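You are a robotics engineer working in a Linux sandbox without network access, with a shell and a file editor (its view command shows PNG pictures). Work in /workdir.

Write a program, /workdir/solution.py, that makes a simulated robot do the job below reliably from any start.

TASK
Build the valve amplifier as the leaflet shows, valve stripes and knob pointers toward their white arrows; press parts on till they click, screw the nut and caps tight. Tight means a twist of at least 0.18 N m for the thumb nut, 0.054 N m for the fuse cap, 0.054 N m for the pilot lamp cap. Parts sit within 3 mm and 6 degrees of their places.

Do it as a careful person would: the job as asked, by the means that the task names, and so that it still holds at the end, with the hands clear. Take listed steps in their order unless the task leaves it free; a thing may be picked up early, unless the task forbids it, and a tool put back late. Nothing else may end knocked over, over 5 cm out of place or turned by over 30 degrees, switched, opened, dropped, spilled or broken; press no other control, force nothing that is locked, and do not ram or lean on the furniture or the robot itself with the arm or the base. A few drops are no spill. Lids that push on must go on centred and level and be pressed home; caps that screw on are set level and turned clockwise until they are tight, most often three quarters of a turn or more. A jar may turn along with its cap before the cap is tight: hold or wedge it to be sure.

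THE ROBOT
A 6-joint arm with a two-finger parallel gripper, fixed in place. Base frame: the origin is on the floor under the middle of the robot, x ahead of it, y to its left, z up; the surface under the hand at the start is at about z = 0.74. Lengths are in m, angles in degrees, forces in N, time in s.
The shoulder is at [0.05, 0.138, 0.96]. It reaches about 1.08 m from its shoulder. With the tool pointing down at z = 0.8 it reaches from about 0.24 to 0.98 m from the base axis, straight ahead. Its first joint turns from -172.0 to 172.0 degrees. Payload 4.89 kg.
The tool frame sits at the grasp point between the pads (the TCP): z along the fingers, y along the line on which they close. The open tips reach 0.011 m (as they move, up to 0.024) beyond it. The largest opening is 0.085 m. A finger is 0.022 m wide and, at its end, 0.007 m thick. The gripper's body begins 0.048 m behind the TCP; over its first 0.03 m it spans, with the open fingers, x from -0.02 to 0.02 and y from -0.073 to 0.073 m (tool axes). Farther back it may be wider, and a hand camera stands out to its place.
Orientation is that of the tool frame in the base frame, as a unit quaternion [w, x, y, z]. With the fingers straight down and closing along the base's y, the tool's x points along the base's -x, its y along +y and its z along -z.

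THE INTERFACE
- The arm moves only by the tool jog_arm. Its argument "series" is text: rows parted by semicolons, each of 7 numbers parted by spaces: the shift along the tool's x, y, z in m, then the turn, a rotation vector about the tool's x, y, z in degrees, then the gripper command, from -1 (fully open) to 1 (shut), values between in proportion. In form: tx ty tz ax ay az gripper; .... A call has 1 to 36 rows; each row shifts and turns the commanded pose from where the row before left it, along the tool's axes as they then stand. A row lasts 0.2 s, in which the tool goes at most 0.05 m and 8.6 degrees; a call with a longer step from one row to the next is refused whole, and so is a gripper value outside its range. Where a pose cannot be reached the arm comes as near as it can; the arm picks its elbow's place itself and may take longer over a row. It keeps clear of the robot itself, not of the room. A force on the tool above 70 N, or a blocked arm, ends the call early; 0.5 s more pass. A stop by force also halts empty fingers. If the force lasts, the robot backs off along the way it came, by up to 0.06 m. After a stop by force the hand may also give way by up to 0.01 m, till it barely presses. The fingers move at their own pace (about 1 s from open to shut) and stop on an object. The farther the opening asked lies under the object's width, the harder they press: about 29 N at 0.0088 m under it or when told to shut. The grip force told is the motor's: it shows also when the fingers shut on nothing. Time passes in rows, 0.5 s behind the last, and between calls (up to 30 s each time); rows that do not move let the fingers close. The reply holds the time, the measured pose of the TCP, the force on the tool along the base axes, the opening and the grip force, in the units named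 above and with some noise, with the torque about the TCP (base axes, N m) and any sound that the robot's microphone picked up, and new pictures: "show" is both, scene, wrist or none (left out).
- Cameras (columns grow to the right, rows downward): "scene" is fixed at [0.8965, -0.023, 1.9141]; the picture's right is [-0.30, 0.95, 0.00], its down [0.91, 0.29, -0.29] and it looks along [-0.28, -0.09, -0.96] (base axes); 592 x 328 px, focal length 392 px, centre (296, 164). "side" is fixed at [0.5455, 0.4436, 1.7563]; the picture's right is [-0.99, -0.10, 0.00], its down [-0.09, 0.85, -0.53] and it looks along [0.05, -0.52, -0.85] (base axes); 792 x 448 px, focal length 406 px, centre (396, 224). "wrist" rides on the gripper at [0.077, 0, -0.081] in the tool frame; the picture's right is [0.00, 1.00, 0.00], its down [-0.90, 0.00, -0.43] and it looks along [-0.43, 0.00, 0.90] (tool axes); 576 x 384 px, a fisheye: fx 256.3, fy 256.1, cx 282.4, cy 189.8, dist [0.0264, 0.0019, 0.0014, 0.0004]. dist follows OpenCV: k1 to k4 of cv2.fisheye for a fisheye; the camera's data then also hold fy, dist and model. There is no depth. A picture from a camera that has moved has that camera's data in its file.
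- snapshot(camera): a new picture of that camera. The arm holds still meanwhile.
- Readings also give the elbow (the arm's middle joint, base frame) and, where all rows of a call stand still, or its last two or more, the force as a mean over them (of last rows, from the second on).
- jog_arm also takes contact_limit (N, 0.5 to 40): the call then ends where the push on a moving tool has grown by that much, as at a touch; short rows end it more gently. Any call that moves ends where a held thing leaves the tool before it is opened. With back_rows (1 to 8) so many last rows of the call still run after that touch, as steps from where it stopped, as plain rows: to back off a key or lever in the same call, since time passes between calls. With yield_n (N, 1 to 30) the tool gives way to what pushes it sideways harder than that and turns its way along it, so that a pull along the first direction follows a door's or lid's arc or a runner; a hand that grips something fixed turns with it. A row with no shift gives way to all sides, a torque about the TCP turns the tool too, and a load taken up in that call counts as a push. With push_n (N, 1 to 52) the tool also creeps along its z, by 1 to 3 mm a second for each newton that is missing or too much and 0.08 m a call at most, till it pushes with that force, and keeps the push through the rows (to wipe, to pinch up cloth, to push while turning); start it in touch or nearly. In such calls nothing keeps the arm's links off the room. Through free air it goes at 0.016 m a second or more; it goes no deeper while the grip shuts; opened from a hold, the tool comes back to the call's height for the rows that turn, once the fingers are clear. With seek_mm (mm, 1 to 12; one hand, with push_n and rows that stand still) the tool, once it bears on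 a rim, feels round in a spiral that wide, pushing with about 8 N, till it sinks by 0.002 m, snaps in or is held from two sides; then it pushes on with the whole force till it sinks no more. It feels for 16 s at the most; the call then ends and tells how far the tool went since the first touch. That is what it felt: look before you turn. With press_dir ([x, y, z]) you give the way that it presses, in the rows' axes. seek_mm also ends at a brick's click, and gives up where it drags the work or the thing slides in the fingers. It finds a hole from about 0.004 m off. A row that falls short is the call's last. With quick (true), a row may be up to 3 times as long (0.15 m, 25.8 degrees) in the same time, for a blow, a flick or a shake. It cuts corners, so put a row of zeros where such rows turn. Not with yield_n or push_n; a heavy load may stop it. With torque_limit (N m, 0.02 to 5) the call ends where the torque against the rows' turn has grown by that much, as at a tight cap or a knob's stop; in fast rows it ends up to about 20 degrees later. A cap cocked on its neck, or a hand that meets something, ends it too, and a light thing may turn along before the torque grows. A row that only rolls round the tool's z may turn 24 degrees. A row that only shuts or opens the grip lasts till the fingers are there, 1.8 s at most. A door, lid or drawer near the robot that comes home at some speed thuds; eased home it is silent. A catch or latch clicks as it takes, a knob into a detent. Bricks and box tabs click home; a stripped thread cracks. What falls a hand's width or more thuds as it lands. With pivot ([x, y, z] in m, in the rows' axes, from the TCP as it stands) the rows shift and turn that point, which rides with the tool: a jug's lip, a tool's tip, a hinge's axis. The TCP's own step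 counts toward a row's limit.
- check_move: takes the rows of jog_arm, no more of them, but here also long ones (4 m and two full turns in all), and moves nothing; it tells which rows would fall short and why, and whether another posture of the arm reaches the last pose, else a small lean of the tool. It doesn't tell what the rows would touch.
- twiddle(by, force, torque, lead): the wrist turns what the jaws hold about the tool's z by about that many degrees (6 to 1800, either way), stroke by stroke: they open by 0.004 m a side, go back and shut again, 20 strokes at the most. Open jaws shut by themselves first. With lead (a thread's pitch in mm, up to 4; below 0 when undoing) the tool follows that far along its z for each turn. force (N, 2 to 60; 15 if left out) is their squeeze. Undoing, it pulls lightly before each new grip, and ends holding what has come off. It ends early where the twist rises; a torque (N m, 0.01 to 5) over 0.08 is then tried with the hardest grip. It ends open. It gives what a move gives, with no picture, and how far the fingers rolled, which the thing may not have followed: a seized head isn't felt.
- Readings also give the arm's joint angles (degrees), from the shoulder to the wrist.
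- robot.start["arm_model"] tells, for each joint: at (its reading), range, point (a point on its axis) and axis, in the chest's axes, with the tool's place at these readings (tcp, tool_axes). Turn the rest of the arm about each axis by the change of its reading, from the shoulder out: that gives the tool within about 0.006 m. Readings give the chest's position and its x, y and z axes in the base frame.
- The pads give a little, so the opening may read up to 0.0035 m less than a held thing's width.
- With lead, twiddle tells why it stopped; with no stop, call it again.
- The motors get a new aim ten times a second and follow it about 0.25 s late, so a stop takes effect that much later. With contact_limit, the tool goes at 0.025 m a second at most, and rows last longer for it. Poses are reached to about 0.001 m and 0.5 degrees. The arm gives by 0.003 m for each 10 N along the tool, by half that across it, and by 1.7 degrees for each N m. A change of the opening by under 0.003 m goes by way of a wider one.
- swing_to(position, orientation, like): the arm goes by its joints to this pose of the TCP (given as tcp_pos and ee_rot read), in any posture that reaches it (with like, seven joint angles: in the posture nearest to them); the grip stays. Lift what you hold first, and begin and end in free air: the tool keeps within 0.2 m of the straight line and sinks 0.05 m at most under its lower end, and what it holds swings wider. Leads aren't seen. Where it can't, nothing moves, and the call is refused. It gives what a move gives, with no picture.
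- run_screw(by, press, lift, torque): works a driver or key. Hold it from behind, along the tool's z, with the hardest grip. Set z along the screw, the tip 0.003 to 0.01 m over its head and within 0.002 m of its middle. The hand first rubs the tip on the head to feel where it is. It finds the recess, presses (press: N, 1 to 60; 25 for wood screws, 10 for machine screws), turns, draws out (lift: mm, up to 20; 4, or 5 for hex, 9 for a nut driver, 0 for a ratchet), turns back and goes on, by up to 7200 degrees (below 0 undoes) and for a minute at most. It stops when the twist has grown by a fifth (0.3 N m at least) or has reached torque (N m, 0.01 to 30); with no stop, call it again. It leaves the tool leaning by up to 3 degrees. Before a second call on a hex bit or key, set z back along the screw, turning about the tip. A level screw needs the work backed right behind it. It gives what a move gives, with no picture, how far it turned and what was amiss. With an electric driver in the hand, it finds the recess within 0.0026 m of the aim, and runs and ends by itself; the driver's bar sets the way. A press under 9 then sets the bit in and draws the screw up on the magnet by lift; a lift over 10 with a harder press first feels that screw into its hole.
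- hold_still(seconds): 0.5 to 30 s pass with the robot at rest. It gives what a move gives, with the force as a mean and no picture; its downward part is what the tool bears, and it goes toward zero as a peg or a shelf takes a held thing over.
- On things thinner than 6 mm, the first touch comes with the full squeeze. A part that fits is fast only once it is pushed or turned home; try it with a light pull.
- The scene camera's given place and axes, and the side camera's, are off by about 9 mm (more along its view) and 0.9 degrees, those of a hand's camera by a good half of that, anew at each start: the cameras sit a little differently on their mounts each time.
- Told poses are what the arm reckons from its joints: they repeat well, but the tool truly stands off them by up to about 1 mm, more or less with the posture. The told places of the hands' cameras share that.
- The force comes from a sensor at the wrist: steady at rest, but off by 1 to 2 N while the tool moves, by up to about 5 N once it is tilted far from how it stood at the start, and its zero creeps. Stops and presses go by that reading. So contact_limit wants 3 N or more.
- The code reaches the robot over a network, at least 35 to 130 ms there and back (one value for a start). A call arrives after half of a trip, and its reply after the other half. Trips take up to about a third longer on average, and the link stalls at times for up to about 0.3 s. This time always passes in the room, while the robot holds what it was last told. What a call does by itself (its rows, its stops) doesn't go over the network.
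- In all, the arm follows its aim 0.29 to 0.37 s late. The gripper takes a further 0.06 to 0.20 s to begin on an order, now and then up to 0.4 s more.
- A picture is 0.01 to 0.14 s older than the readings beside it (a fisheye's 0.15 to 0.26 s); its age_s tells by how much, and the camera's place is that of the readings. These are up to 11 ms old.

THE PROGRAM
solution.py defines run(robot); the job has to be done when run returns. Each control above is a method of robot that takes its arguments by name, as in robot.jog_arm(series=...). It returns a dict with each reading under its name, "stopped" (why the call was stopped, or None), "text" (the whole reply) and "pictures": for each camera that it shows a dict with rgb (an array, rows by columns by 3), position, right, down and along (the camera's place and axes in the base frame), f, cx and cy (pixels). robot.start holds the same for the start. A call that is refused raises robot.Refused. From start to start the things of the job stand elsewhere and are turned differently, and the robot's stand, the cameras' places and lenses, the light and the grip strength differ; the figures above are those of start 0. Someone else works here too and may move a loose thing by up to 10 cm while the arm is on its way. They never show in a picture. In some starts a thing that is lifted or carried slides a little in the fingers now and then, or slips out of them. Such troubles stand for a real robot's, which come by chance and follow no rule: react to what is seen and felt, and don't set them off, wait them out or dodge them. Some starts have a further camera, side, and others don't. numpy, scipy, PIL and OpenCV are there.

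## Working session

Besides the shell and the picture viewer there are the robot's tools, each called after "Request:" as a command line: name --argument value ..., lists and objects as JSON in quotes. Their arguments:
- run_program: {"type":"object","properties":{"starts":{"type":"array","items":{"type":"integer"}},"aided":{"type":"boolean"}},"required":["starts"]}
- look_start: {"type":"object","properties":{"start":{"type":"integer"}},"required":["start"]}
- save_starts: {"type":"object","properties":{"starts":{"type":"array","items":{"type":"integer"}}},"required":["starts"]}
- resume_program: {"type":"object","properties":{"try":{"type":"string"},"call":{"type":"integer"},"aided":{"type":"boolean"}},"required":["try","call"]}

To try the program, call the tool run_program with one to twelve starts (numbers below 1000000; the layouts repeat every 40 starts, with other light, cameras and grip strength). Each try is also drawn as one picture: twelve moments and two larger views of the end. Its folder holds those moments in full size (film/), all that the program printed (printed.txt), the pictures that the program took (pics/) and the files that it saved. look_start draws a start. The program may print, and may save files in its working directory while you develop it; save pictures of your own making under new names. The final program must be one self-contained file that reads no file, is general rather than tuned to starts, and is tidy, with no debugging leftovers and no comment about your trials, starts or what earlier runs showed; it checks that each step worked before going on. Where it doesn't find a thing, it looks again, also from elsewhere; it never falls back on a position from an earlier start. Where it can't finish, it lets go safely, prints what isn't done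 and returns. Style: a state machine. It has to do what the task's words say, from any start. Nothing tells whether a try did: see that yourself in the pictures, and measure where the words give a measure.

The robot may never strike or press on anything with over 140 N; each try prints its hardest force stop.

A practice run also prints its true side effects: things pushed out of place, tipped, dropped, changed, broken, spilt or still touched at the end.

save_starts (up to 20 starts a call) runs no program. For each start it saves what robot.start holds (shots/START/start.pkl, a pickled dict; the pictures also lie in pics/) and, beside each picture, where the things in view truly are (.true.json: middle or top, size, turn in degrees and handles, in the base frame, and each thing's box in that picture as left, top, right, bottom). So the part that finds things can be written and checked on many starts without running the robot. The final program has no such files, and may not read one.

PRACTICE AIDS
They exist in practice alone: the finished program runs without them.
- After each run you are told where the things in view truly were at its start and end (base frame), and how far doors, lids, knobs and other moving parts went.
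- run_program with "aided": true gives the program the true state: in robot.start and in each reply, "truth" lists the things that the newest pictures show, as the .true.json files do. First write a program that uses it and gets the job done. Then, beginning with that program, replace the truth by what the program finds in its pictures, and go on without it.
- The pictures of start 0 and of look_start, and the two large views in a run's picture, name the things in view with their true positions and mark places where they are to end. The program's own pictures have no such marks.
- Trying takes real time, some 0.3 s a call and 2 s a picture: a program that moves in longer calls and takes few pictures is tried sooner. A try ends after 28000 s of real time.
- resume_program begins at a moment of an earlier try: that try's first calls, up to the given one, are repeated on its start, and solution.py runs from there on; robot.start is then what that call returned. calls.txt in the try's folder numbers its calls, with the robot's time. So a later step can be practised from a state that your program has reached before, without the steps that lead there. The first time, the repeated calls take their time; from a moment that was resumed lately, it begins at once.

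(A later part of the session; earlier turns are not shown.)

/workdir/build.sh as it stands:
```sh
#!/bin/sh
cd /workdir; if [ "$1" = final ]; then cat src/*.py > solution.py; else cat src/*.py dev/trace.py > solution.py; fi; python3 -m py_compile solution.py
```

```bash
cd /workdir && cat src/p_job.py
```

```text
# ---------------------------------------------------------------- the job

def slides(kind):
    """How a part may have moved in the fingers, each way with the gain in fit that it takes to believe it.

    It hardly moves, it sinks, it swings between the pads, or, if it has a round belly, it rolls.
    """
    depth = min(kind.height - kind.tips * MM, 0.024)
    ways = [(0.0, dict(x=0.002, y=0.001)), (0.1, dict(x=0.002, y=0.001, z=depth)),
            (0.16, dict(x=0.012, z=0.012, lean=10)), (0.14, dict(x=0.004, y=0.008, lean=4, roll=9))]
    return ways if kind is RECTIFIER else ways[:3]


class Job:
    """The state machine. Each state is a method that gives the state to follow."""

    def __init__(self, robot):
        self.arm, self.camera, self.world = Arm(robot), Camera(), World()
        self.todo, self.faults = list(STEPS), []
        self.views, self.doubtful = [], []
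        self.part = self.grasp = None
        self.held = None      # the held part's pose from the tool
        self.width = 0.0      # what the fingers measured when they shut on it
        self.spin = 0.0       # the heading of its mark from the tool
        self.turned = 0.0     # how far it has been screwed on
        self.fallen = set()   # the kinds of which one may have fallen over
        self.failed = []      # the grips that were blocked in this step
        self.empty = []       # the places where the part was sought in vain in this step
        self.tries = Counter()

    def run(self):
        state = self.survey
        while state:
            try:
                state = state()
            except Trouble as trouble:
                print(f"{state.__name__}: {trouble}")
                state = self.report if state == self.finish else self.recover

    @property
    def step(self):
        return self.todo[0]

    def attempt(self, what, limit):
        """Counts a try at something in this step, and tells whether it is still allowed."""
        self.tries[what] += 1
        return self.tries[what] <= limit

    # ------------------------------------------------------------ moving and looking

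    def look(self):
        return View(self.arm.picture(), self.camera, self.arm.pose, self.arm.width)

    def route_to(self, goal):
        width, load = self.arm.opening, np.zeros((0, 3))
        if self.held:
            kind = self.part.kind
            shell = np.vstack([circle(kind.radius, UP * z, 10) for z in np.linspace(0, kind.height, 3)])
            width, load = self.width, self.held.to_world(shell)
        return plan_route(self.world, self.arm.pose, unwound(goal), width, load)

    def travel(self, goal):
        corners = self.route_to(goal)
        if corners is None:
            raise Trouble("there is no free way")
        poses = []
        for start, end in zip(corners, corners[1:]):
            if not close(start, end, 0.002, 1):
                poses += between(start, end, 0.03 if self.held else 0.045) + [end]
        if not self.arm.follow(poses or corners[-1:]):
            raise Trouble(f"the arm did not get there ({self.arm.reply['stopped']})")

    def rise(self, height, **options):
        if not self.arm.move(self.arm.pose.raised(height), step=0.012, **options):
            raise Trouble(f"the hand did not come up ({self.arm.reply['stopped']})")

    def feel_down(self, depth, step=0.002):
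        """Lowers the tool until it meets something. Tells whether it went all the way."""
        return self.arm.move(self.arm.pose.raised(-depth), step=step, contact_limit=6)

    def let_go(self):
        self.held = None
        self.arm.grip(self.width + RELEASE)

    # ------------------------------------------------------------ getting to know the table

    def survey(self):
        """Looks over the table from high up, each time from other places, keeping off the walls seen so far."""
        self.arm.opening = FULL_OPENING
        self.arm.move(self.arm.pose.at_height(1.15))
        self.world, self.views = World(), []
        aside = (0, -8, 8)[self.tries["recover"] % 3]
        for azimuth, lean in np.array([(-8, 0), (-40, 0), (-40, -30), (-8, -30), (24, -30), (24, 0)]) + (aside, 0):
            pose = Pose(along(azimuth) * (0.6 if lean else 0.5) + UP * 1.15, azimuth, lean)
            if self.views and self.world.room(pose, FULL_OPENING) < 0.01:
                continue
            self.arm.move(unwound(pose))
            self.views.append(self.look())
            if len(self.views) == 1:
                balance(self.camera, self.views[0])
            if len(self.views) <= 2:
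                self.world.table, self.world.table_half = find_table(self.views)
        self.read_furniture()
        return self.calibrate

    def read_furniture(self):
        world, plan = self.world, Plan(self.views)
        world.table, world.table_half = find_table(self.views)
        on_table = world.inside_table(plan.points) > 0.04
        world.chassis = world.chassis or find_chassis(plan)
        world.rack = find_rack(plan, on_table)
        world.leaflet = world.chassis and find_leaflet(self.views, world.chassis, on_table)
        if not (world.chassis and world.rack and world.leaflet):
            raise Trouble("the chassis, the rack or the leaflet does not show")

    def calibrate(self):
        """Learns how the camera sits on the hand, from views of the chassis on all sides."""
        chassis = self.world.chassis
        views = [view for view in self.views if spacing(view.at, chassis.at) < 0.6]
        base = base_angle(chassis.at)
        for height, turns in ((0.98, (135, 45, -45, -135)), (0.885, (-135, -45, 45, 135))):
            for yaw in base + np.array(turns):
                poses = (Pose(chassis.at + along(yaw) * shift, yaw).at_height(height) for shift in (0.03, 0.0, -0.04))
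                pose = next((pose for pose in poses if self.world.room(pose, FULL_OPENING) > 0.02), None)
                if pose and self.route_to(pose):
                    self.travel(pose)
                    views.append(self.look())
        self.world.chassis, miss = calibrate(views, self.camera, chassis)
        if miss > 0.4:
            raise Trouble("the views of the chassis do not agree")
        self.camera.doubt = 3
        return self.take_stock

    def take_stock(self):
        self.read_furniture()
        world = self.world
        world.parts = [Part(kind, world.in_rack(slot), "rack", 1.0) for kind, slot in RACK_SLOTS]
        self.doubtful = refresh(self.views, world, (0.62, -0.25), (0.55, 0.7))
        world.map_table(Plan(self.views))
        self.views = []
        return self.choose

    # ------------------------------------------------------------ fetching a part

    def choose(self):
        """Picks the part for the next step, the likeliest and nearest of its kind."""
        if not self.todo:
            return self.finish
        self.world.sort_twins()
        parts = [part for part in self.world.parts if part.kind is self.step.kind and part.place in ("loose", "rack")]
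        if not parts or self.part and self.part.place == "lost" and self.tries["search"] < 6:
            return self.search
        if self.part not in parts:
            self.part = max(parts, key=lambda part: (min(part.score, 0.5), -np.hypot(*part.pose.at[:2])))
        return self.approach

    def search(self):
        """Looks for a missing part: where something like it showed, where it last was, then all over the table."""
        if not self.attempt("search", 40):
            return self.finish
        kind, count, world = self.step.kind, self.tries["search"] - 1, self.world
        hints = [part.pose.at for part in self.doubtful if part.kind.colour == kind.colour and part.score > 0.24]
        last = self.part.pose if self.part and self.part.kind.colour == kind.colour else world.chassis
        points = search_points(world, [last.at] if kind in self.fallen else hints[:4], last.at_height(TABLE).at)
        if count >= len(points):
            self.fallen.add(kind)
        point = points[count % len(points)]
        pose = vantage(world, point, (0.0, 70.0, -70.0)[count % 3])
        if pose is None:
            return self.search
        self.arm.opening = FULL_OPENING
        self.travel(pose)
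        if kind in self.fallen:
            self.spot_fallen(self.look(), point)
        else:
            refresh([self.look()], world, point[:2], (0.25, 0.25))
        return self.choose

    def spot_fallen(self, view, point):
        """Takes note of the step's part if it shows in this view; it may have pushed another from its place."""
        world, moved = self.world, displaced(view, self.world)
        if found := find_lost(view, world.without(*moved), self.step, point, self.empty):
            pushed = list(filter(found.overlaps, moved))
            self.part, world.parts = found, world.without(*pushed).parts + [found]
            if pushed:
                refresh([view], world, found.pose.at[:2], (0.16, 0.16))

    def approach(self):
        """Goes over the part and looks at it and at what stands round it."""
        if not self.attempt("approach", 32):
            return self.finish
        part, arm = self.part, self.arm
        grasp = plan_grasp(self.world, part, self.step, arm.pose, self.failed)
        if grasp is None:
            return self.make_room
        self.hover(grasp)
        if not (self.inspect_racked if part.place == "rack" else self.inspect_loose)(self.look()):
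            return self.choose
        self.grasp = plan_grasp(self.world, part, self.step, arm.pose, self.failed)
        if self.grasp is None:
            return self.make_room
        if not close(above(self.grasp.pose, part), arm.pose, 0.012, 30):
            if self.attempt("look again", 3):
                return self.approach
            self.hover(self.grasp)
        return self.pick

    def hover(self, grasp):
        self.arm.opening = max(grasp.opening, 0.04)
        try:
            self.travel(above(grasp.pose, self.part))
        except Trouble:
            self.failed.append(grasp.pose)
            raise

    def make_room(self):
        """Turns to a part that stands in the way of the chosen one, so that it is moved aside first."""
        other = next(in_the_way(self.world, self.part, self.step, self.arm.pose), None)
        if other is None:
            self.failed = []
            if self.part.place == "loose":
                self.world.forget(self.part)
            raise Trouble(f"there is no room to grip the {self.part.kind.name}")
        self.part = other
        return self.approach

    def inspect_loose(self, view):
        """Measures the chosen part from close by. Tells whether it is there and is the right one."""
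        part, world, wanted = self.part, self.world, self.part.kind
        unsteady = part.fallen or part.kind not in LOOSE
        if not unsteady:
            refresh([view], world, part.pose.at[:2], (0.16, 0.16))
        for cap, knob in TWINS:
            if part.kind in (cap, knob) and not part.pose.lean:
                pose = examine([view], world, knob, part.pose, x=0.008, y=0.008).pose
                part.contrast = read_mark(view, knob, pose)[1]
        world.sort_twins()
        if unsteady:
            seen = find_near(view, world, part)
        else:
            seen = examine([view], world, part.kind, Pose(part.pose.at), x=0.008, y=0.008)
            seen = seen if seen.score > 0.33 else None
        if seen is None or part not in world.parts:
            world.forget(part)
            self.empty += [part.point(0.5)] * part.fallen
            return False
        facing, part.pose, part.score = part.pose.yaw, seen.pose, seen.score
        if part.kind.mark and not part.pose.lean:
            yaw, part.contrast = read_mark(view, part.kind, part.pose)
            legible = part.contrast > LEGIBLE[part.kind.mark]
            part.pose = replace(part.pose, yaw=yaw if legible else facing + 110.0)
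            if not legible and part.kind is wanted:
                part.fallen = True
                return False
        return part.kind is wanted

    def inspect_racked(self, view):
        part, world = self.part, self.world
        rack, score = align([view], RACK_OUTLINE, world.rack, x=0.004, y=0.004, yaw=1.5)
        if score < 0.35:
            self.find_again("rack")
            return False
        world.carry_along("rack", rack)
        pose, score = align([view], part_outline(part.kind), Pose(part.pose.at), x=0.002, y=0.002, pull=0.05)
        if score > 0.4:
            part.pose = replace(pose, yaw=part.pose.yaw)
        if part.kind.mark:
            yaw, contrast = read_mark(view, part.kind, pose)
            if contrast > LEGIBLE[part.kind.mark]:
                part.pose = replace(pose, yaw=yaw)
        return True

    def find_again(self, place):
        """Looks from higher up for the chassis or the rack, which is not where it was."""
        point = getattr(self.world, place).at
        for side in (0.0, 60.0, -60.0):
            pose = vantage(self.world, point, side)
            if pose is None:
                continue
            self.travel(pose.at_height(1.1))
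            view = self.look()
            plan = Plan([view], point[:2], (0.32, 0.32))
            if place == "rack":
                found = find_rack(plan, self.world.inside_table(plan.points) > 0.04)
            elif found := find_chassis(plan):
                found = relocate(view, found, found.at) or found
            if found:
                return self.world.carry_along(place, found)
        raise Trouble(f"the {place} does not show")

    def close_on(self, grasp):
        """Lowers the fingers round the part and shuts them."""
        part, arm = self.part, self.arm
        arm.opening = grasp.opening
        arm.settle(above(grasp.pose, part))
        self.feel_down(arm.pose.at[2] - grasp.pose.at[2], step=0.005)
        if arm.pose.at[2] > grasp.pose.at[2] + 0.003:
            self.failed.append(grasp.pose)
            raise Trouble("the fingers met something on the way down")
        most = breadth(part, grasp.pose)
        least = 0.8 * min(part.kind.width * MM, part.kind.height) if grasp.tilt else most
        arm.grip(least - SQUEEZE)
        if not least - 0.0025 < arm.width < most + 0.0025:
            if part.kind is LAMP_CAP and not grasp.tilt and abs(arm.width - RED_KNOB.width * MM) < 0.0015:
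                part.contrast = np.inf   # its width tells that it is the knob
            elif not self.attempt("miss", 1):
                self.empty.append(part.point(0.5))
                self.lose()
            raise Trouble(f"the fingers did not close on the {part.kind.name}")
        tool = arm.pose
        middle = Pose(tool.to_local(part.point(0.5)) * [1, 0, 1], 0.0, grasp.tilt - tool.lean)
        self.held = replace(middle, at=middle.to_world(-UP * part.kind.height / 2))
        self.width, self.spin, part.place = arm.width, part.pose.yaw - tool.yaw, "hand"

    def same_grip(self, tolerance=0.0025):
        return abs(self.arm.width - self.width) < tolerance

    def lose(self):
        """Gives the part up as fallen, somewhere near the hand."""
        self.world.forget(self.part)
        self.fallen.add(self.part.kind)
        self.held, self.part.pose, self.part.place = None, self.arm.pose, "lost"
        self.tries["search"] = 0

    def pick(self):
        self.tries["look again"] = 0
        self.close_on(self.grasp)
        self.rise(0.03, contact_limit=20)
        return self.aim if self.grasp.direct else self.set_down

    def resting_places(self):
        """Poses of the tool and of the held part for leaving that on a bare patch of the table, the best first."""
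        world, kind, yaw = self.world, self.part.kind, self.arm.pose.yaw
        radius = np.hypot(*world.bare[:, :2].T)
        spots = world.bare[(radius > 0.42) & (radius < 0.78) & world.in_work_area(world.bare)]
        cost = spacing(spots, self.arm.pose.at) + 5 * ramp(world.gap(spots + UP * 0.005), 0.085, 0.03) \
            + ramp(world.wall_gap(spots), 0.2, 0.1) + ramp(world.inside_table(spots), 0.1, 0.05)
        for spot, turn in itertools.product(spots[np.argsort(cost)][:600:10], sorted(steps(180.0, 45.0), key=abs)):
            place = kind.resting(spot, yaw + turn, self.grasp.righted)
            tool = off_floor(unwound(holding(self.held, place)), self.width, TABLE + 0.002)
            after = Pose(place.at, place.yaw + 180.0 * (place.lean < 0), abs(place.lean))
            if after.lean <= STEEP:
                after = Pose(place.at, place.yaw + self.spin).at_height(TABLE)
            if world.room(tool, self.width + RELEASE) > 0.01 \
                    and (not after.lean or any(righting_grips(world, Part(kind, after), tool))):
                yield tool, after

    def set_down(self):
        """Leaves the part where it can be gripped afresh, and righted if it still lies."""
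        for tool, after in itertools.islice(self.resting_places(), 20):
            if self.route_to(tool.raised(0.08)):
                break
        else:
            raise Trouble("there is no free place for it")
        self.travel(tool.raised(0.08))
        self.arm.settle(tool.raised(0.04), contact_limit=6)
        self.feel_down(0.06, step=0.003)
        self.let_go()
        self.part.pose, self.part.place = after, "loose"
        self.rise(0.05)
        return self.choose

    # ------------------------------------------------------------ fitting it

    @property
    def foot_height(self):
        """Of the held part, in millimetres above the plate."""
        return (self.arm.pose.to_world(self.held.at)[2] - self.world.chassis.at[2]) / MM

    @property
    def on_fitting(self):
        """Whether the held part has been started on its fitting."""
        over = spacing(self.arm.pose.at, seat_point(self.world, self.step)) < 0.015
        return over and self.foot_height < self.step.entry + 5

    def tool_for(self, height, yaw):
        """The tool's pose that has the held part over its place. A mark decides the yaw."""
        step = self.step
        if step.kind.mark:
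            yaw += wrap(self.world.chassis.yaw + step.facing - self.spin - yaw)
        return holding(self.held, Pose(seat_point(self.world, step, height), yaw))

    def measure_held(self, view, far):
        """Finds how the part sits in the fingers now; `far` if it may have slid a long way."""
        kind, tool = self.part.kind, view.tool
        if not self.arm.laden:
            raise Trouble(f"the {kind.name} is no longer in the fingers")
        self.width = self.arm.width
        if kind in (BULB, FUSE):
            return
        expected, fits = Pose(tool.to_world(self.held.at), *tool.angles + self.held.angles), []
        for margin, spans in slides(kind)[:None if far else 1]:
            pose, score = align([view], part_outline(kind), expected, **spans, pull=0.03)
            yaw, contrast = read_mark(view, kind, pose) if kind.mark else (tool.yaw, 1.0)
            fits.append((score - margin + 0.3 * min(contrast, 0.7), pose, score, yaw, contrast))
        _, pose, score, yaw, contrast = max(fits, key=lambda fit: fit[0])
        if score < 0.22 or contrast < LEGIBLE[kind.mark]:
            raise Trouble(f"the {kind.name} does not show well in the fingers")
        self.held, self.spin = Pose(tool.to_local(pose.at), *pose.angles - tool.angles), yaw - tool.yaw

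    def aim(self):
        """Holds the part just over its place, and measures both in one picture."""
        if not self.attempt("aim", 12):
            return self.finish
        step, world, arm = self.step, self.world, self.arm
        if not self.same_grip(0.0015):
            self.measure_held(self.look(), far=True)
        yaws = [arm.pose.yaw] if step.kind.mark else arm.pose.yaw + steps(180.0, 15.0)
        costs = [placing_cost(world, step, tool) + abs(unwound(tool).yaw - arm.pose.yaw) / 150
                 for tool in (self.tool_for(step.seat, yaw) for yaw in yaws)]
        if min(costs) == np.inf:
            return self.set_down
        self.travel(self.tool_for(max(step.entry + 14, 26), yaws[np.argmin(costs)]))
        view = self.look()
        self.measure_held(view, far=True)
        if chassis := relocate(view, world.chassis, seat_point(world, step)):
            world.carry_along("chassis", chassis)
        elif self.attempt("find the chassis", 1 + self.tries["withdraw"]):
            self.find_again("chassis")
            return self.aim
        goal = self.tool_for(self.foot_height, arm.pose.yaw)
        return self.insert if close(goal, arm.pose, 0.005, 8) else self.aim

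    def insert(self):
        """Lowers the part on to its seat, and feels round for the way in if it sticks."""
        step, arm = self.step, self.arm
        arm.clicked = False
        arm.settle(self.tool_for(step.entry + 5, arm.pose.yaw), contact_limit=6)
        if step.kind.mark:
            self.feel_down((self.foot_height - step.seat - 6) * MM)
            self.true_up()
        for seek in (0, 3, 5, None):
            self.feel_down((self.foot_height - step.seat + 4) * MM)
            if not self.same_grip():
                raise Trouble(f"the {step.kind.name} is not in the fingers as it was")
            if self.foot_height < step.seat + (7 if arm.clicked else 2.5) - 1.5 * min(step.kind.tips, 0):
                return {"click": self.press, "screw": self.screw}.get(step.fastening, self.release)
            if seek:
                arm.send([[0] * 6] * 3, push_n=8, seek_mm=seek)
        return self.withdraw

    def true_up(self):
        """Turns the part, started on its fitting, till its mark points at the arrow."""
        for _ in range(3):
            self.measure_held(self.look(), far=False)
            error = wrap(self.world.chassis.yaw + self.step.facing - self.spin - self.arm.pose.yaw)
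            if abs(error) > 0.7:
                self.arm.move(replace(self.arm.pose, yaw=self.arm.pose.yaw + error))
            if abs(error) < 2.5:
                return
        raise Trouble("its mark does not come to the arrow")

    def press(self):
        """Pushes the part home, a little harder each time, till it clicks."""
        start = self.arm.pose
        for depth in (0.004, 0.008):
            pushed = start.raised(-depth)
            self.arm.follow([*between(start, pushed, 0.0015), pushed, pushed, *between(pushed, start, 0.003)])
            if self.arm.clicked:
                return self.release
        return self.withdraw

    def screw(self):
        """Turns the part till it is tight. If that comes far too soon it is cocked, and is undone."""
        step, arm = self.step, self.arm
        thread = 360.0 * step.travel / step.pitch
        for margin in (0.06,) * (1 + int(thread / 1000)) + (0.04, 0.025):
            arm.call("twiddle", by=1080, force=15, torque=step.torque + margin, lead=step.pitch)
            arm.opening = arm.width
            self.turned += abs(arm.reply.get("fingers rolled", 0.0))
            if "torque asked" in (arm.reply["stopped"] or ""):
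                if self.turned > 0.5 * thread:
                    return self.release
                arm.call("twiddle", by=-self.turned - 180.0, force=15, lead=-step.pitch)
                self.turned = 0.0
                break
        arm.grip(step.kind.width * MM - SQUEEZE)
        return self.withdraw

    def withdraw(self):
        """Lifts the part off for a new try. One that holds on its seat against a light pull stays, unless askew."""
        if not self.attempt("withdraw", 5):
            return self.finish
        step, height, pull = self.step, self.foot_height, 25 if self.tries["askew"] else 8
        if self.arm.move(self.arm.pose.raised((step.entry + 8 - height) * MM), step=0.002, contact_limit=pull):
            return self.set_down if self.tries["withdraw"] == 2 and step.kind not in FIDDLY else self.aim
        if not self.arm.laden:
            raise Trouble(f"the {step.kind.name} stayed behind")
        if step.fastening == "click" and self.foot_height < step.seat + 3:
            return self.release
        return self.screw if step.fastening == "screw" else self.withdraw

    def release(self):
        part, step = self.part, self.step
        self.let_go()
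        part.pose = Pose(seat_point(self.world, step, step.seat - step.travel), self.world.chassis.yaw + step.facing)
        part.place = "chassis"
        self.rise(max(part.kind.height - part.kind.tips * MM + 0.012, 0.035))
        return self.check

    def check(self):
        """Looks whether the part sits where it should; if it doesn't seem to, the fingers have to tell."""
        part, view = self.part, self.look()
        self.world.carry_along("chassis", relocate(view, self.world.chassis, part.pose.at) or self.world.chassis)
        expected = Pose(part.pose.at, view.tool.yaw)
        pose, score = align([view], part_outline(part.kind), expected, y=0.001, z=0.008, pull=0.03)
        if (score < 0.3 or pose.at[2] > part.pose.at[2] + 0.0025) and self.attempt("regrip", 2):
            return self.regrip
        error = wrap(read_mark(view, part.kind, pose)[0] - part.pose.yaw) if part.kind.mark else 0.0
        if abs(error) > 4.5 and self.attempt("askew", 2):
            part.pose = replace(part.pose, yaw=part.pose.yaw + error)
            return self.regrip
        if abs(error) > 6:
            self.faults.append(f"the {part.kind.name} has clicked in {error:.0f} degrees off its arrow")
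        if part.fallen:
            self.fallen.discard(part.kind)
        self.todo.pop(0)
        self.tries.clear()
        self.part, self.turned, self.failed, self.empty = None, 0.0, [], []
        return self.choose

    def regrip(self):
        """Takes hold of the part in its place again, to fasten it or to fit it anew."""
        part = self.part
        self.grasp = Grasp(grip_pose(part.kind, part.pose.raised(-min(part.kind.tips * MM, 0)).at, self.arm.pose.yaw),
                           self.width + RELEASE)
        self.close_on(self.grasp)
        return self.screw if self.step.fastening == "screw" else self.withdraw

    # ------------------------------------------------------------ trouble, and the end

    def recover(self):
        """Goes on with the part if the fingers still have it, and otherwise looks for it again."""
        arm, part = self.arm, self.part
        if not self.attempt("recover", 10):
            return self.finish
        if not self.world.parts:
            return self.survey
        if self.held and arm.laden:
            if self.on_fitting:
                return self.withdraw
            keep = self.grasp.direct and (self.tries["recover"] % 2 or part.kind in FIDDLY)
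            return self.aim if keep else self.set_down
        if part and part.place in ("hand", "chassis"):
            self.lose()
        arm.grip(max(arm.opening, arm.width + 0.008))
        arm.move(lifted(arm.pose, 0.9), step=0.012)
        return self.choose

    def finish(self):
        """Leaves a part that is still in the fingers at rest, and takes the hand clear."""
        if self.held and not self.on_fitting:
            with suppress(Trouble):
                self.set_down()
        if self.held:
            self.feel_down(self.arm.pose.at[2] - TABLE, step=0.004)
            self.let_go()
        self.arm.move(lifted(self.arm.pose, 1.05), step=0.02)
        return self.report

    def report(self):
        for fault in self.faults + [f"the {step.kind.name} is not fitted" for step in self.todo]:
            print(f"not done: {fault}")


def run(robot):
    Job(robot).run()
```

```bash
cd /workdir && cat src/m_arm.py dev/trace.py; cat dev/seg.py
```

```text
class Arm:
    """Turns poses into rows for the robot. Every move starts from the pose last measured."""

    def __init__(self, robot):
        self.robot = robot
        self.reply = robot.start
        self.opening = FULL_OPENING
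        self.clicked = False   # a part has been heard to click home, and not to come off again

    @property
    def axes(self):
        w, x, y, z = self.reply["ee_rot"]
        return Rotation.from_quat([x, y, z, w]).as_matrix()

    @property
    def width(self):
        return self.reply["gripper_width"]

    @property
    def laden(self):
        """Whether something keeps the fingers from shutting as far as they were told."""
        return self.width > self.opening + 0.004

    @property
    def pose(self):
        joints, axes = self.reply["joint angles"], self.axes
        near = joints[0] - joints[-1]
        yaw = near + wrap(heading(axes[:, 1]) - 90.0 - near)
        lean, roll = np.degrees([np.arctan2(axes[2, 0], -axes[2, 2]), np.arcsin(axes[2, 1])])
        return Pose(np.array(self.reply["tcp_pos"], float), yaw, lean, roll)

    def call(self, control, **arguments):
        try:
            self.reply = getattr(self.robot, control)(**arguments)
        except self.robot.Refused as refusal:
            raise Trouble(f"the robot refused a call ({refusal})") from refusal
        heard = str(self.reply.get("heard"))
        self.clicked = "snap" in heard or self.clicked and "pop" not in heard
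        if "left the tool" in (self.reply["stopped"] or ""):
            raise Trouble("the part has slipped out of the fingers")

    def send(self, rows, **options):
        grip = float(np.clip(1 - 2 * self.opening / FULL_OPENING, -1, 1))
        series = ";".join(" ".join(f"{value:.6f}" for value in (*row, grip)) for row in rows)
        self.call("jog_arm", series=series, **options)

    def follow(self, poses, **options):
        """Goes through the poses, one to a row, and rests at the last. Tells whether it got there."""
        poses = [*poses, poses[-1]]
        at, axes = self.pose.at, self.axes
        for chunk in np.array_split(np.arange(len(poses)), -(-len(poses) // 36)):
            rows = []
            for pose in (poses[index] for index in chunk):
                turn = Rotation.from_matrix(axes.T @ pose.tool_axes).as_rotvec(degrees=True)
                rows.append([*(pose.at - at) @ axes, *turn])
                at, axes = pose.at, pose.tool_axes
            self.send(rows, **options)
            skew = Rotation.from_matrix(axes.T @ self.axes).magnitude()
            if self.reply["stopped"] or np.linalg.norm(self.pose.at - at) > 0.012 or skew > 0.06:
                return False
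        return True

    def move(self, pose, step=0.045, **options):
        return self.follow(between(self.pose, pose, step), **options)

    def settle(self, pose, **options):
        """Goes to a pose close by, and works off what the arm falls short of it."""
        for _ in range(3):
            if not self.move(pose, step=0.005, **options):
                return False
            if spacing(self.pose.at, pose.at) < 0.4 * MM and abs(self.pose.yaw - pose.yaw) < 0.5:
                break
        return True

    def grip(self, opening):
        self.opening = float(np.clip(opening, 0, FULL_OPENING))
        self.send([[0] * 6])

    def picture(self):
        self.send([[0] * 6] * 2, show="wrist")
        return self.reply["pictures"]["wrist"]


# ======== development trace
import pickle as _pk, time as _tm, traceback as _tb, sys as _sys
_LOG=open('trace.txt','w'); _VIEWS=[]; _ST={'s':'','job':None}; _print=print
def _p(*a): _print(*a,file=_LOG,flush=True)
print=_p
def _f(v,s=1,n=1): return '['+' '.join(f'{x*s:.{n}f}' for x in v)+']'
_call=Arm.call
def call(self,control,**k):
    _call(self,control,**k); r=self.reply; j=_ST['job']; _ST['n']=_ST.get('n',0)+1
    if r['stopped'] or r.get('heard') or control!='jog_arm' or 'push_n' in k:
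        ex=' '.join(f'{a.split()[-1]}={b}' for a,b in r.items() if a in('heard','fingers rolled') or 'since' in a or 'went' in a)
        why=(r['stopped'] or '').split('; the commanded')[0].replace('stopped in row','row').replace('the force on the tool changed by as much as was asked','touch')
        _p(f"      #{_ST['n']} {control[:3]}{' seek' if 'seek_mm' in k else ''} F{_f(r['force'])} w{r['gripper_width']*1e3:.1f} h{j.foot_height if j and j.held and j.world.chassis else 0:.1f}",why[:150],ex)
Arm.call=call
_settle=Arm.settle
def settle(self,pose,**k):
    n=_ST['n']; r=_settle(self,pose,**k); _p(f"      settle n{_ST['n']-n} e{_f(self.pose.at-pose.at,1e3)} {self.pose.yaw-pose.yaw:.1f} {self.pose.lean-pose.lean:.1f}"); return r
Arm.settle=settle
_fd=Job.feel_down
def feel_down(self,depth,step=0.002):
    a=self.arm.pose; r=_fd(self,depth,step); _p(f'      down {depth*1e3:.1f} went{_f(self.arm.pose.at-a.at,1e3)}'); return r
Job.feel_down=feel_down
_look=Job.look
def look(self):
    v=_look(self); pic=dict(self.arm.reply['pictures']['wrist']); pic['rgb']=cv2.imencode('.png',pic['rgb'])[1]
    P=lambda p:p and (p.at,p.yaw,p.lean,p.roll)
    _VIEWS.append(dict(state=_ST['s'],n=_ST['n'],step=20-len(self.todo),pic=pic,tool=P(v.tool),opening=v.opening,held=P(self.held),part=self.part and (self.part.kind.name,P(self.part.pose),self.part.place),mount=self.camera.mount.copy(),cast=self.camera.cast,chassis=P(self.world.chassis),rack=P(self.world.rack),leaflet=P(self.world.leaflet),table=(P(self.world.table),self.world.table_half),parts=[(p.kind.name,P(p.pose),p.place) for p in self.world.parts],truth=self.arm.reply.get('truth')))
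    return v
Job.look=look
_align=align
def align(views,outline,pose,**k):
    q,s=_align(views,outline,pose,**k)
    who=_sys._getframe(1).f_code.co_name
    if who in('measure_held','check','inspect_racked'): _p(f'      {who} d{_f(pose.to_local(q.at),1e3)} yaw{q.yaw-pose.yaw:.1f} lean{q.lean-pose.lean:.1f},{q.roll-pose.roll:.1f} s{s:.2f}')
    return q,s
_mark=read_mark
def read_mark(view,kind,pose):
    a,c=_mark(view,kind,pose); _p(f'      mark {wrap(a-view.tool.yaw):.1f} c{c:.2f}'); return a,c
_rel=relocate
def relocate(view,ch,near):
    q=_rel(view,ch,near); _p('      relocate',q and f'd{_f(q.to_world(ch.to_local(near))-near,1e3)} yaw{q.yaw-ch.yaw:.2f}'); return q
def _run(self):
    _ST['job']=self; state=self.survey; t0=_tm.time(); log=Counter()
    while state:
        _ST['s']=n=state.__name__; a=self.arm; p=a.pose
        if n in('search','withdraw','regrip','set_down','make_room'): log[f'{20-len(self.todo)}{n}']+=1
        if n!='choose': _p(f"{20-len(self.todo)} {self.todo[0].kind.name if self.todo else ''} {n} #{_ST.get('n',0)} t{a.reply['clock']:.0f} r{_tm.time()-t0:.0f} at{_f(p.at,1,3)} y{p.yaw:.0f} l{p.lean:.0f} w{a.width*1e3:.1f}"+(f" h{self.foot_height:.1f} held{_f(self.held.at,1e3)}" if self.held else '')+(f" part{_f(self.part.pose.at,1,3)} s{self.part.score:.2f}" if n in('approach','pick') else ''))
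        try: state=state()
        except Trouble as e:
            log[f'{20-len(self.todo)}{n}:{e}'[:70]]+=1; _p('   TROUBLE',e); state=self.report if n=='finish' else self.recover
        if n=='take_stock': _p('   stock',_f(self.camera.mount,1e3),' '.join(f'{p.kind.name}:{p.score:.2f}' for p in self.world.parts if p.place=='loose'))
    _print('left',len(self.todo),self.faults,'; '.join(f'{k}*{v}' if v>1 else k for k,v in log.items())[:500] if 'PROB' not in globals() else '')
def run(robot):
    try: _run(Job(robot))
    finally: _pk.dump(_VIEWS,open('views.pkl','wb'))
import sys,re,glob
run=sys.argv[1]; L=open(glob.glob(f'/workdir/runs/{run}')[0]+'/trace.txt').read().splitlines()
for step in sys.argv[2:]:
    on=False; out=[]
    for l in L:
        if l[:1].isdigit():
            on=l.split()[0]==step
            if on:
                m=re.search(r' (\w+) #(\d+) .*?at(\[.*?\]) y(\S+) l(\S+)(.*)',l); s=m[1]
                p=re.search(r'part(\[.*?\]) s(\S+)',l)
                out.append(s[:6]+m[2]+(p[1].replace('0.','.')+p[2][1:] if p and s=='approach' else f'(y{m[4]} l{m[5]})' if s in('pick',) else ''))
        elif on and ('TROUBLE' in l or 'DROPPED' in l or 'GIVEUP' in l):
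            m=re.search(r"'centre': (\[.*?\])",l)
            out.append('<'+(' '.join(l.split()[1:3])+(m[1] if m else '') if 'DROPPED' in l else l.strip().replace('TROUBLE ','')[:45])+'>')
    s=' '.join(o for o in out if not o.startswith('recove') and 'test drop' not in o); s=re.sub(r'(search\d+ )(search\d+ )+',lambda m:m[1][:-1]+f'x{m[0].count("search")} ',s)
    print(run,step,':',s[:int(__import__('os').environ.get('N',900))])
```

```bash
cd /workdir && ./build.sh && tail -5 solution.py && df -h /workdir | tail -1 && du -sh runs
```

```text
        if n=='take_stock': _p('   stock',_f(self.camera.mount,1e3),' '.join(f'{p.kind.name}:{p.score:.2f}' for p in self.world.parts if p.place=='loose'))
    _print('left',len(self.todo),self.faults,'; '.join(f'{k}*{v}' if v>1 else k for k,v in log.items())[:500] if 'PROB' not in globals() else '')
def run(robot):
    try: _run(Job(robot))
    finally: _pk.dump(_VIEWS,open('views.pkl','wb'))
/dev/vda        252G   12G   70G  14% /
9.4G	runs
```

Request:
run_program --starts '[40,77,78,79,80,81,83,84]'

```text
start 40: the program ran to its end; ended at 1191 s after 426 calls; force stops 0; side effects: none; picture: runs/040_start40/film.png
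truly, at the start (base frame, m): amplifier chassis middle [0.706, -0.184, 0.793], turned -91.0 degrees; ring transformer middle [0.738, -0.429, 0.755], turned -68.0 degrees; clamping washer middle [0.543, 0.208, 0.773], turned -110.0 degrees; rectifier valve middle [0.565, 0.268, 0.802], turned -90.0 degrees; power valve middle [0.607, 0.184, 0.794], turned -125.0 degrees; power valve middle [0.629, 0.245, 0.794], turned -80.0 degrees; small valve middle [0.563, 0.064, 0.783], turned -135.0 degrees; small valve middle [0.499, 0.087, 0.783], turned -100.0 degrees; valve shield middle [0.541, -0.337, 0.772], turned 13.0 degrees; valve shield middle [0.694, -0.592, 0.772], turned -158.0 degrees; can capacitor middle [0.758, -0.608, 0.765], turned 66.0 degrees; can capacitor middle [0.837, -0.485, 0.765], turned -8.0 degrees; red knob middle [0.551, -0.537, 0.75], turned 139.0 degrees; cream knob middle [0.885, -0.644, 0.75], turned -81.0 degrees; cream knob middle [0.443, -0.564, 0.75], turned 98.0 degrees; black knob middle [0.631, -0.61, 0.75], turned -25.0 degrees
truly, at the end (base frame, m): amplifier chassis middle [0.704, -0.184, 0.793], turned -91.0 degrees; ring transformer middle [0.764, -0.069, 0.812], turned -172.0 degrees; clamping washer middle [0.764, -0.069, 0.828], turned -138.0 degrees; rectifier valve middle [0.771, -0.15, 0.84], turned -90.0 degrees; power valve middle [0.77, -0.225, 0.832], turned -92.0 degrees; power valve middle [0.769, -0.299, 0.832], turned -91.0 degrees; small valve middle [0.701, -0.308, 0.821], turned -89.0 degrees; small valve middle [0.702, -0.24, 0.821], turned -91.0 degrees; valve shield middle [0.702, -0.24, 0.829], turned 27.0 degrees; valve shield middle [0.701, -0.308, 0.829], turned -143.0 degrees; can capacitor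 middle [0.703, -0.176, 0.821], turned 81.0 degrees; can capacitor middle [0.701, -0.116, 0.821], turned 113.0 degrees; red knob middle [0.637, -0.128, 0.81], turned -90.0 degrees; cream knob middle [0.636, -0.248, 0.81], turned -91.0 degrees; cream knob middle [0.636, -0.188, 0.81], turned -91.0 degrees; black knob middle [0.635, -0.308, 0.81], turned -92.0 degrees
left 0 [] 9set_down; 11set_down; 12set_down

start 77: the program ran to its end; ended at 1193 s after 410 calls; force stops 0; side effects: none; picture: runs/040_start77/film.png
truly, at the start (base frame, m): amplifier chassis middle [0.611, -0.211, 0.793], turned -93.0 degrees; ring transformer middle [0.482, -0.444, 0.755], turned 66.0 degrees; clamping washer middle [0.441, 0.154, 0.773], turned -106.0 degrees; fuse middle [0.423, 0.093, 0.768], turned -106.0 degrees; rectifier valve middle [0.459, 0.216, 0.802], turned -86.0 degrees; power valve middle [0.506, 0.135, 0.794], turned -121.0 degrees; power valve middle [0.524, 0.196, 0.794], turned -76.0 degrees; small valve middle [0.47, 0.012, 0.783], turned -131.0 degrees; small valve middle [0.405, 0.031, 0.783], turned -96.0 degrees; valve shield middle [0.762, -0.557, 0.772], turned 157.0 degrees; valve shield middle [0.334, -0.663, 0.772], turned -13.0 degrees; can capacitor middle [0.402, -0.723, 0.765], turned 180.0 degrees; can capacitor middle [0.566, -0.73, 0.765], turned 150.0 degrees; red knob middle [0.44, -0.634, 0.75], turned 86.0 degrees; cream knob middle [0.596, -0.6, 0.75], turned -60.0 degrees; cream knob middle [0.303, -0.432, 0.75], turned 99.0 degrees
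truly, at the end (base frame, m): amplifier chassis middle [0.609, -0.211, 0.793], turned -93.0 degrees; ring transformer middle [0.674, -0.1, 0.812], turned -24.0 degrees; clamping washer middle [0.674, -0.1, 0.828], turned -65.0 degrees; rectifier valve middle [0.677, -0.18, 0.84], turned -95.0 degrees; power valve middle [0.673, -0.255, 0.832], turned -93.0 degrees; power valve middle [0.669, -0.33, 0.832], turned -93.0 degrees; small valve middle [0.6, -0.335, 0.821], turned -92.0 degrees; small valve middle [0.604, -0.267, 0.821], turned -93.0 degrees; valve shield middle [0.6, -0.335, 0.829], turned 173.0 degrees; valve shield middle [0.604, -0.267, 0.829], turned 2.0 degrees; can capacitor middle [0.609, -0.143, 0.821], turned -105.0 degrees; can capacitor middle [0.608, -0.203, 0.821], turned 150.0 degrees; red knob middle [0.545, -0.152, 0.81], turned -93.0 degrees; cream knob middle [0.538, -0.272, 0.81], turned -94.0 degrees; cream knob middle [0.541, -0.212, 0.81], turned -93.0 degrees; black knob middle [0.534, -0.332, 0.81], turned -95.0 degrees
left 0 [] 10pick:the fingers did not close on the black knob; 11set_down; 12set_down

start 78: the program ran to its end; ended at 1064 s after 386 calls; force stops 0; side effects: none; picture: runs/040_start78/film.png
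truly, at the start (base frame, m): amplifier chassis middle [0.6, -0.168, 0.793], turned -92.0 degrees; ring transformer middle [0.7, -0.38, 0.755], turned -88.0 degrees; clamping washer middle [0.55, 0.168, 0.773], turned -83.0 degrees; fuse middle [0.558, 0.104, 0.768], turned -83.0 degrees; rectifier valve middle [0.543, 0.231, 0.802], turned -63.0 degrees; power valve middle [0.618, 0.176, 0.794], turned -98.0 degrees; power valve middle [0.61, 0.24, 0.794], turned -53.0 degrees; small valve middle [0.633, 0.049, 0.783], turned -108.0 degrees; small valve middle [0.566, 0.041, 0.783], turned -73.0 degrees; valve shield middle [0.539, -0.438, 0.772], turned 58.0 degrees; valve shield middle [0.664, -0.661, 0.772], turned 41.0 degrees; can capacitor middle [0.561, -0.578, 0.765], turned -81.0 degrees; can capacitor middle [0.468, -0.377, 0.765], turned -13.0 degrees; red knob middle [0.685, -0.568, 0.75], turned -45.0 degrees; cream knob middle [0.385, -0.079, 0.75], turned 75.0 degrees; cream knob middle [0.463, -0.608, 0.75], turned 61.0 degrees
truly, at the end (base frame, m): amplifier chassis middle [0.599, -0.168, 0.793], turned -92.0 degrees; ring transformer middle [0.662, -0.055, 0.812], turned 166.0 degrees; clamping washer middle [0.661, -0.054, 0.828], turned -72.0 degrees; fuse middle [0.589, -0.037, 0.814], turned -113.0 degrees; rectifier valve middle [0.666, -0.135, 0.84], turned -91.0 degrees; power valve middle [0.664, -0.21, 0.832], turned -91.0 degrees; power valve middle [0.662, -0.285, 0.832], turned -91.0 degrees; small valve middle [0.593, -0.292, 0.821], turned -91.0 degrees; small valve middle [0.596, -0.224, 0.821], turned -91.0 degrees; valve shield middle [0.596, -0.224, 0.829], turned 72.0 degrees; valve shield middle [0.593, -0.292, 0.829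], turned 41.0 degrees; can capacitor middle [0.597, -0.16, 0.821], turned -81.0 degrees; can capacitor middle [0.597, -0.1, 0.821], turned -13.0 degrees; red knob middle [0.533, -0.111, 0.81], turned -91.0 degrees; cream knob middle [0.531, -0.171, 0.81], turned -92.0 degrees; cream knob middle [0.529, -0.231, 0.81], turned -91.0 degrees
left 0 []

start 79: the program ran to its end; ended at 1130 s after 393 calls; force stops 0; side effects: none; picture: runs/040_start79/film.png
truly, at the start (base frame, m): amplifier chassis middle [0.689, -0.021, 0.793], turned -91.0 degrees; ring transformer middle [0.792, -0.486, 0.755], turned -80.0 degrees; clamping washer middle [0.655, 0.337, 0.773], turned -75.0 degrees; rectifier valve middle [0.638, 0.399, 0.802], turned -55.0 degrees; power valve middle [0.72, 0.355, 0.794], turned -90.0 degrees; power valve middle [0.703, 0.417, 0.794], turned -45.0 degrees; small valve middle [0.754, 0.231, 0.783], turned -100.0 degrees; small valve middle [0.688, 0.213, 0.783], turned -65.0 degrees; valve shield middle [0.613, -0.248, 0.772], turned -23.0 degrees; valve shield middle [0.505, -0.35, 0.772], turned -43.0 degrees; can capacitor middle [0.609, -0.48, 0.765], turned 103.0 degrees; can capacitor middle [0.785, -0.236, 0.765], turned -132.0 degrees; red knob middle [0.43, -0.403, 0.75], turned 37.0 degrees; cream knob middle [0.499, -0.199, 0.75], turned 52.0 degrees; cream knob middle [0.512, -0.258, 0.75], turned -103.0 degrees; black knob middle [0.715, -0.298, 0.75], turned -119.0 degrees
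truly, at the end (base frame, m): amplifier chassis middle [0.688, -0.021, 0.793], turned -91.0 degrees; ring transformer middle [0.748, 0.093, 0.812], turned 176.0 degrees; clamping washer middle [0.747, 0.093, 0.828], turned -61.0 degrees; rectifier valve middle [0.755, 0.013, 0.84], turned -92.0 degrees; power valve middle [0.754, -0.062, 0.832], turned -92.0 degrees; power valve middle [0.753, -0.137, 0.832], turned -90.0 degrees; small valve middle [0.685, -0.145, 0.821], turned -89.0 degrees; small valve middle [0.685, -0.077, 0.821], turned -90.0 degrees; valve shield middle [0.685, -0.145, 0.829], turned -8.0 degrees; valve shield middle [0.685, -0.077, 0.829], turned -27.0 degrees; can capacitor middle [0.686, -0.013, 0.821], turned 88.0 degrees; can capacitor middle [0.685, 0.047, 0.821], turned -132.0 degrees; red knob middle [0.621, 0.035, 0.81], turned -91.0 degrees; cream knob middle [0.62, -0.025, 0.81], turned -91.0 degrees; cream knob middle [0.619, -0.085, 0.81], turned -90.0 degrees; black knob middle [0.619, -0.145, 0.81], turned -90.0 degrees
left 0 [] 0set_down

start 80: the program ran to its end; ended at 1200 s after 418 calls; force stops 0; side effects: none; picture: runs/040_start80/film.png
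truly, at the start (base frame, m): amplifier chassis middle [0.706, -0.184, 0.793], turned -91.0 degrees; ring transformer middle [0.738, -0.429, 0.755], turned -68.0 degrees; clamping washer middle [0.543, 0.208, 0.773], turned -110.0 degrees; rectifier valve middle [0.565, 0.268, 0.802], turned -90.0 degrees; power valve middle [0.607, 0.184, 0.794], turned -125.0 degrees; power valve middle [0.629, 0.245, 0.794], turned -80.0 degrees; small valve middle [0.563, 0.064, 0.783], turned -135.0 degrees; small valve middle [0.499, 0.087, 0.783], turned -100.0 degrees; valve shield middle [0.541, -0.337, 0.772], turned 13.0 degrees; valve shield middle [0.694, -0.592, 0.772], turned -158.0 degrees; can capacitor middle [0.758, -0.608, 0.765], turned 66.0 degrees; can capacitor middle [0.837, -0.485, 0.765], turned -8.0 degrees; red knob middle [0.551, -0.537, 0.75], turned 139.0 degrees; cream knob middle [0.885, -0.644, 0.75], turned -81.0 degrees; cream knob middle [0.443, -0.564, 0.75], turned 98.0 degrees; black knob middle [0.631, -0.61, 0.75], turned -25.0 degrees
truly, at the end (base frame, m): amplifier chassis middle [0.705, -0.184, 0.793], turned -91.0 degrees; ring transformer middle [0.765, -0.07, 0.812], turned -173.0 degrees; clamping washer middle [0.765, -0.07, 0.828], turned -68.0 degrees; rectifier valve middle [0.771, -0.15, 0.84], turned -88.0 degrees; power valve middle [0.77, -0.225, 0.832], turned -90.0 degrees; power valve middle [0.769, -0.3, 0.832], turned -91.0 degrees; small valve middle [0.701, -0.308, 0.821], turned -89.0 degrees; small valve middle [0.702, -0.24, 0.821], turned -90.0 degrees; valve shield middle [0.702, -0.24, 0.829], turned 28.0 degrees; valve shield middle [0.701, -0.308, 0.829], turned -159.0 degrees; can capacitor middle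 [0.703, -0.176, 0.821], turned 81.0 degrees; can capacitor middle [0.702, -0.116, 0.821], turned 113.0 degrees; red knob middle [0.637, -0.128, 0.81], turned -91.0 degrees; cream knob middle [0.636, -0.248, 0.81], turned -90.0 degrees; cream knob middle [0.637, -0.188, 0.81], turned -90.0 degrees; black knob middle [0.635, -0.308, 0.81], turned -89.0 degrees
left 0 [] 9set_down; 11set_down; 12set_down

start 81: the program ran to its end; ended at 1353 s after 461 calls; force stops 0; side effects: none; picture: runs/040_start81/film.png
truly, at the start (base frame, m): amplifier chassis middle [0.721, 0.013, 0.793], turned 170.0 degrees; ring transformer middle [0.787, -0.232, 0.755], turned -99.0 degrees; clamping washer middle [0.665, 0.358, 0.773], turned -108.0 degrees; rectifier valve middle [0.684, 0.418, 0.802], turned -88.0 degrees; power valve middle [0.729, 0.337, 0.794], turned -123.0 degrees; power valve middle [0.749, 0.398, 0.794], turned -78.0 degrees; small valve middle [0.69, 0.215, 0.783], turned -133.0 degrees; small valve middle [0.625, 0.236, 0.783], turned -98.0 degrees; valve shield middle [0.956, -0.533, 0.772], turned -173.0 degrees; valve shield middle [0.66, -0.36, 0.772], turned 108.0 degrees; can capacitor middle [0.704, -0.451, 0.765], turned 61.0 degrees; can capacitor middle [0.757, -0.532, 0.765], turned 45.0 degrees; red knob middle [0.635, -0.205, 0.75], turned 62.0 degrees; cream knob middle [0.886, -0.177, 0.75], turned 104.0 degrees; cream knob middle [0.803, -0.33, 0.75], turned -19.0 degrees; black knob middle [0.71, -0.221, 0.75], turned -28.0 degrees
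truly, at the end (base frame, m): amplifier chassis middle [0.72, 0.013, 0.793], turned 170.0 degrees; ring transformer middle [0.823, -0.064, 0.812], turned -166.0 degrees; clamping washer middle [0.823, -0.064, 0.828], turned -106.0 degrees; rectifier valve middle [0.743, -0.058, 0.84], turned 168.0 degrees; power valve middle [0.669, -0.045, 0.832], turned 169.0 degrees; power valve middle [0.595, -0.031, 0.832], turned 170.0 degrees; small valve middle [0.598, 0.037, 0.821], turned 170.0 degrees; small valve middle [0.665, 0.025, 0.821], turned 170.0 degrees; valve shield middle [0.598, 0.037, 0.829], turned -174.0 degrees; valve shield middle [0.665, 0.025, 0.829], turned 138.0 degrees; can capacitor middle [0.788, 0.005, 0.821], turned 89.0 degrees; can capacitor middle [0.728, 0.014, 0.821], turned 44.0 degrees; red knob middle [0.786, 0.07, 0.81], turned 169.0 degrees; cream knob middle [0.727, 0.081, 0.81], turned 170.0 degrees; cream knob middle [0.668, 0.092, 0.81], turned 170.0 degrees; black knob middle [0.609, 0.102, 0.81], turned 170.0 degrees
left 0 [] 5set_down; 11aim:the part has slipped out of the fingers; 11search; 11set_down*3; 12set_down; 19search; 19set_down

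start 83: the program ran to its end; ended at 1087 s after 391 calls; force stops 0; side effects: none; picture: runs/040_start83/film.png
truly, at the start (base frame, m): amplifier chassis middle [0.665, -0.164, 0.793], turned -91.0 degrees; ring transformer middle [0.768, -0.476, 0.755], turned 86.0 degrees; clamping washer middle [0.55, 0.175, 0.773], turned -72.0 degrees; fuse middle [0.571, 0.114, 0.768], turned -72.0 degrees; rectifier valve middle [0.53, 0.235, 0.802], turned -52.0 degrees; power valve middle [0.615, 0.196, 0.794], turned -87.0 degrees; power valve middle [0.595, 0.257, 0.794], turned -42.0 degrees; small valve middle [0.655, 0.075, 0.783], turned -97.0 degrees; small valve middle [0.591, 0.053, 0.783], turned -62.0 degrees; valve shield middle [0.485, -0.456, 0.772], turned 33.0 degrees; valve shield middle [0.718, -0.576, 0.772], turned 92.0 degrees; can capacitor middle [0.718, -0.394, 0.765], turned -173.0 degrees; can capacitor middle [0.604, -0.412, 0.765], turned 90.0 degrees; red knob middle [0.583, -0.595, 0.75], turned -28.0 degrees; cream knob middle [0.465, -0.676, 0.75], turned -7.0 degrees; cream knob middle [0.493, -0.369, 0.75], turned -83.0 degrees
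truly, at the end (base frame, m): amplifier chassis middle [0.664, -0.164, 0.793], turned -91.0 degrees; ring transformer middle [0.724, -0.05, 0.812], turned -19.0 degrees; clamping washer middle [0.724, -0.05, 0.828], turned -59.0 degrees; fuse middle [0.652, -0.033, 0.814], turned -87.0 degrees; rectifier valve middle [0.731, -0.13, 0.84], turned -92.0 degrees; power valve middle [0.73, -0.205, 0.832], turned -90.0 degrees; power valve middle [0.728, -0.28, 0.832], turned -89.0 degrees; small valve middle [0.66, -0.288, 0.821], turned -90.0 degrees; small valve middle [0.661, -0.22, 0.821], turned -91.0 degrees; valve shield middle [0.661, -0.22, 0.829], turned 32.0 degrees; valve shield middle [0.66, -0.288, 0.829], turned 122.0 degrees; can capacitor middle [0.662, -0.156, 0.821], turned 172.0 degrees; can capacitor middle [0.661, -0.096, 0.821], turned -135.0 degrees; red knob middle [0.597, -0.108, 0.81], turned -91.0 degrees; cream knob middle [0.595, -0.228, 0.81], turned -91.0 degrees; cream knob middle [0.596, -0.168, 0.81], turned -90.0 degrees
left 0 [] 9set_down

start 84: the program ran to its end; ended at 1156 s after 386 calls; force stops 0; side effects: none; picture: runs/040_start84/film.png
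truly, at the start (base frame, m): amplifier chassis middle [0.57, -0.395, 0.793], turned -138.0 degrees; ring transformer middle [0.321, -0.255, 0.755], turned 88.0 degrees; clamping washer middle [0.688, -0.002, 0.773], turned -120.0 degrees; rectifier valve middle [0.72, 0.053, 0.802], turned -100.0 degrees; power valve middle [0.747, -0.036, 0.794], turned -135.0 degrees; power valve middle [0.779, 0.02, 0.794], turned -90.0 degrees; small valve middle [0.684, -0.147, 0.783], turned -145.0 degrees; small valve middle [0.625, -0.113, 0.783], turned -110.0 degrees; valve shield middle [0.356, -0.566, 0.772], turned 43.0 degrees; valve shield middle [0.231, -0.574, 0.772], turned 104.0 degrees; can capacitor middle [0.476, -0.612, 0.765], turned -104.0 degrees; can capacitor middle [0.265, -0.381, 0.765], turned 5.0 degrees; red knob middle [0.278, -0.463, 0.75], turned 59.0 degrees; cream knob middle [0.447, -0.73, 0.75], turned -85.0 degrees; cream knob middle [0.372, -0.796, 0.75], turned 4.0 degrees; black knob middle [0.427, -0.534, 0.75], turned -71.0 degrees
truly, at the end (base frame, m): amplifier chassis middle [0.569, -0.394, 0.793], turned -138.0 degrees; ring transformer middle [0.694, -0.361, 0.812], turned 89.0 degrees; clamping washer middle [0.694, -0.361, 0.828], turned 170.0 degrees; rectifier valve middle [0.639, -0.42, 0.84], turned -140.0 degrees; power valve middle [0.584, -0.47, 0.832], turned -138.0 degrees; power valve middle [0.528, -0.52, 0.832], turned -137.0 degrees; small valve middle [0.476, -0.476, 0.821], turned -138.0 degrees; small valve middle [0.526, -0.43, 0.821], turned -138.0 degrees; valve shield middle [0.476, -0.476, 0.829], turned 43.0 degrees; valve shield middle [0.526, -0.43, 0.829], turned 133.0 degrees; can capacitor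 middle [0.574, -0.388, 0.821], turned -124.0 degrees; can capacitor middle [0.617, -0.346, 0.821], turned 124.0 degrees; red knob middle [0.565, -0.307, 0.81], turned -138.0 degrees; cream knob middle [0.52, -0.347, 0.81], turned -138.0 degrees; cream knob middle [0.476, -0.387, 0.81], turned -138.0 degrees; black knob middle [0.431, -0.427, 0.81], turned -138.0 degrees
left 0 []
```

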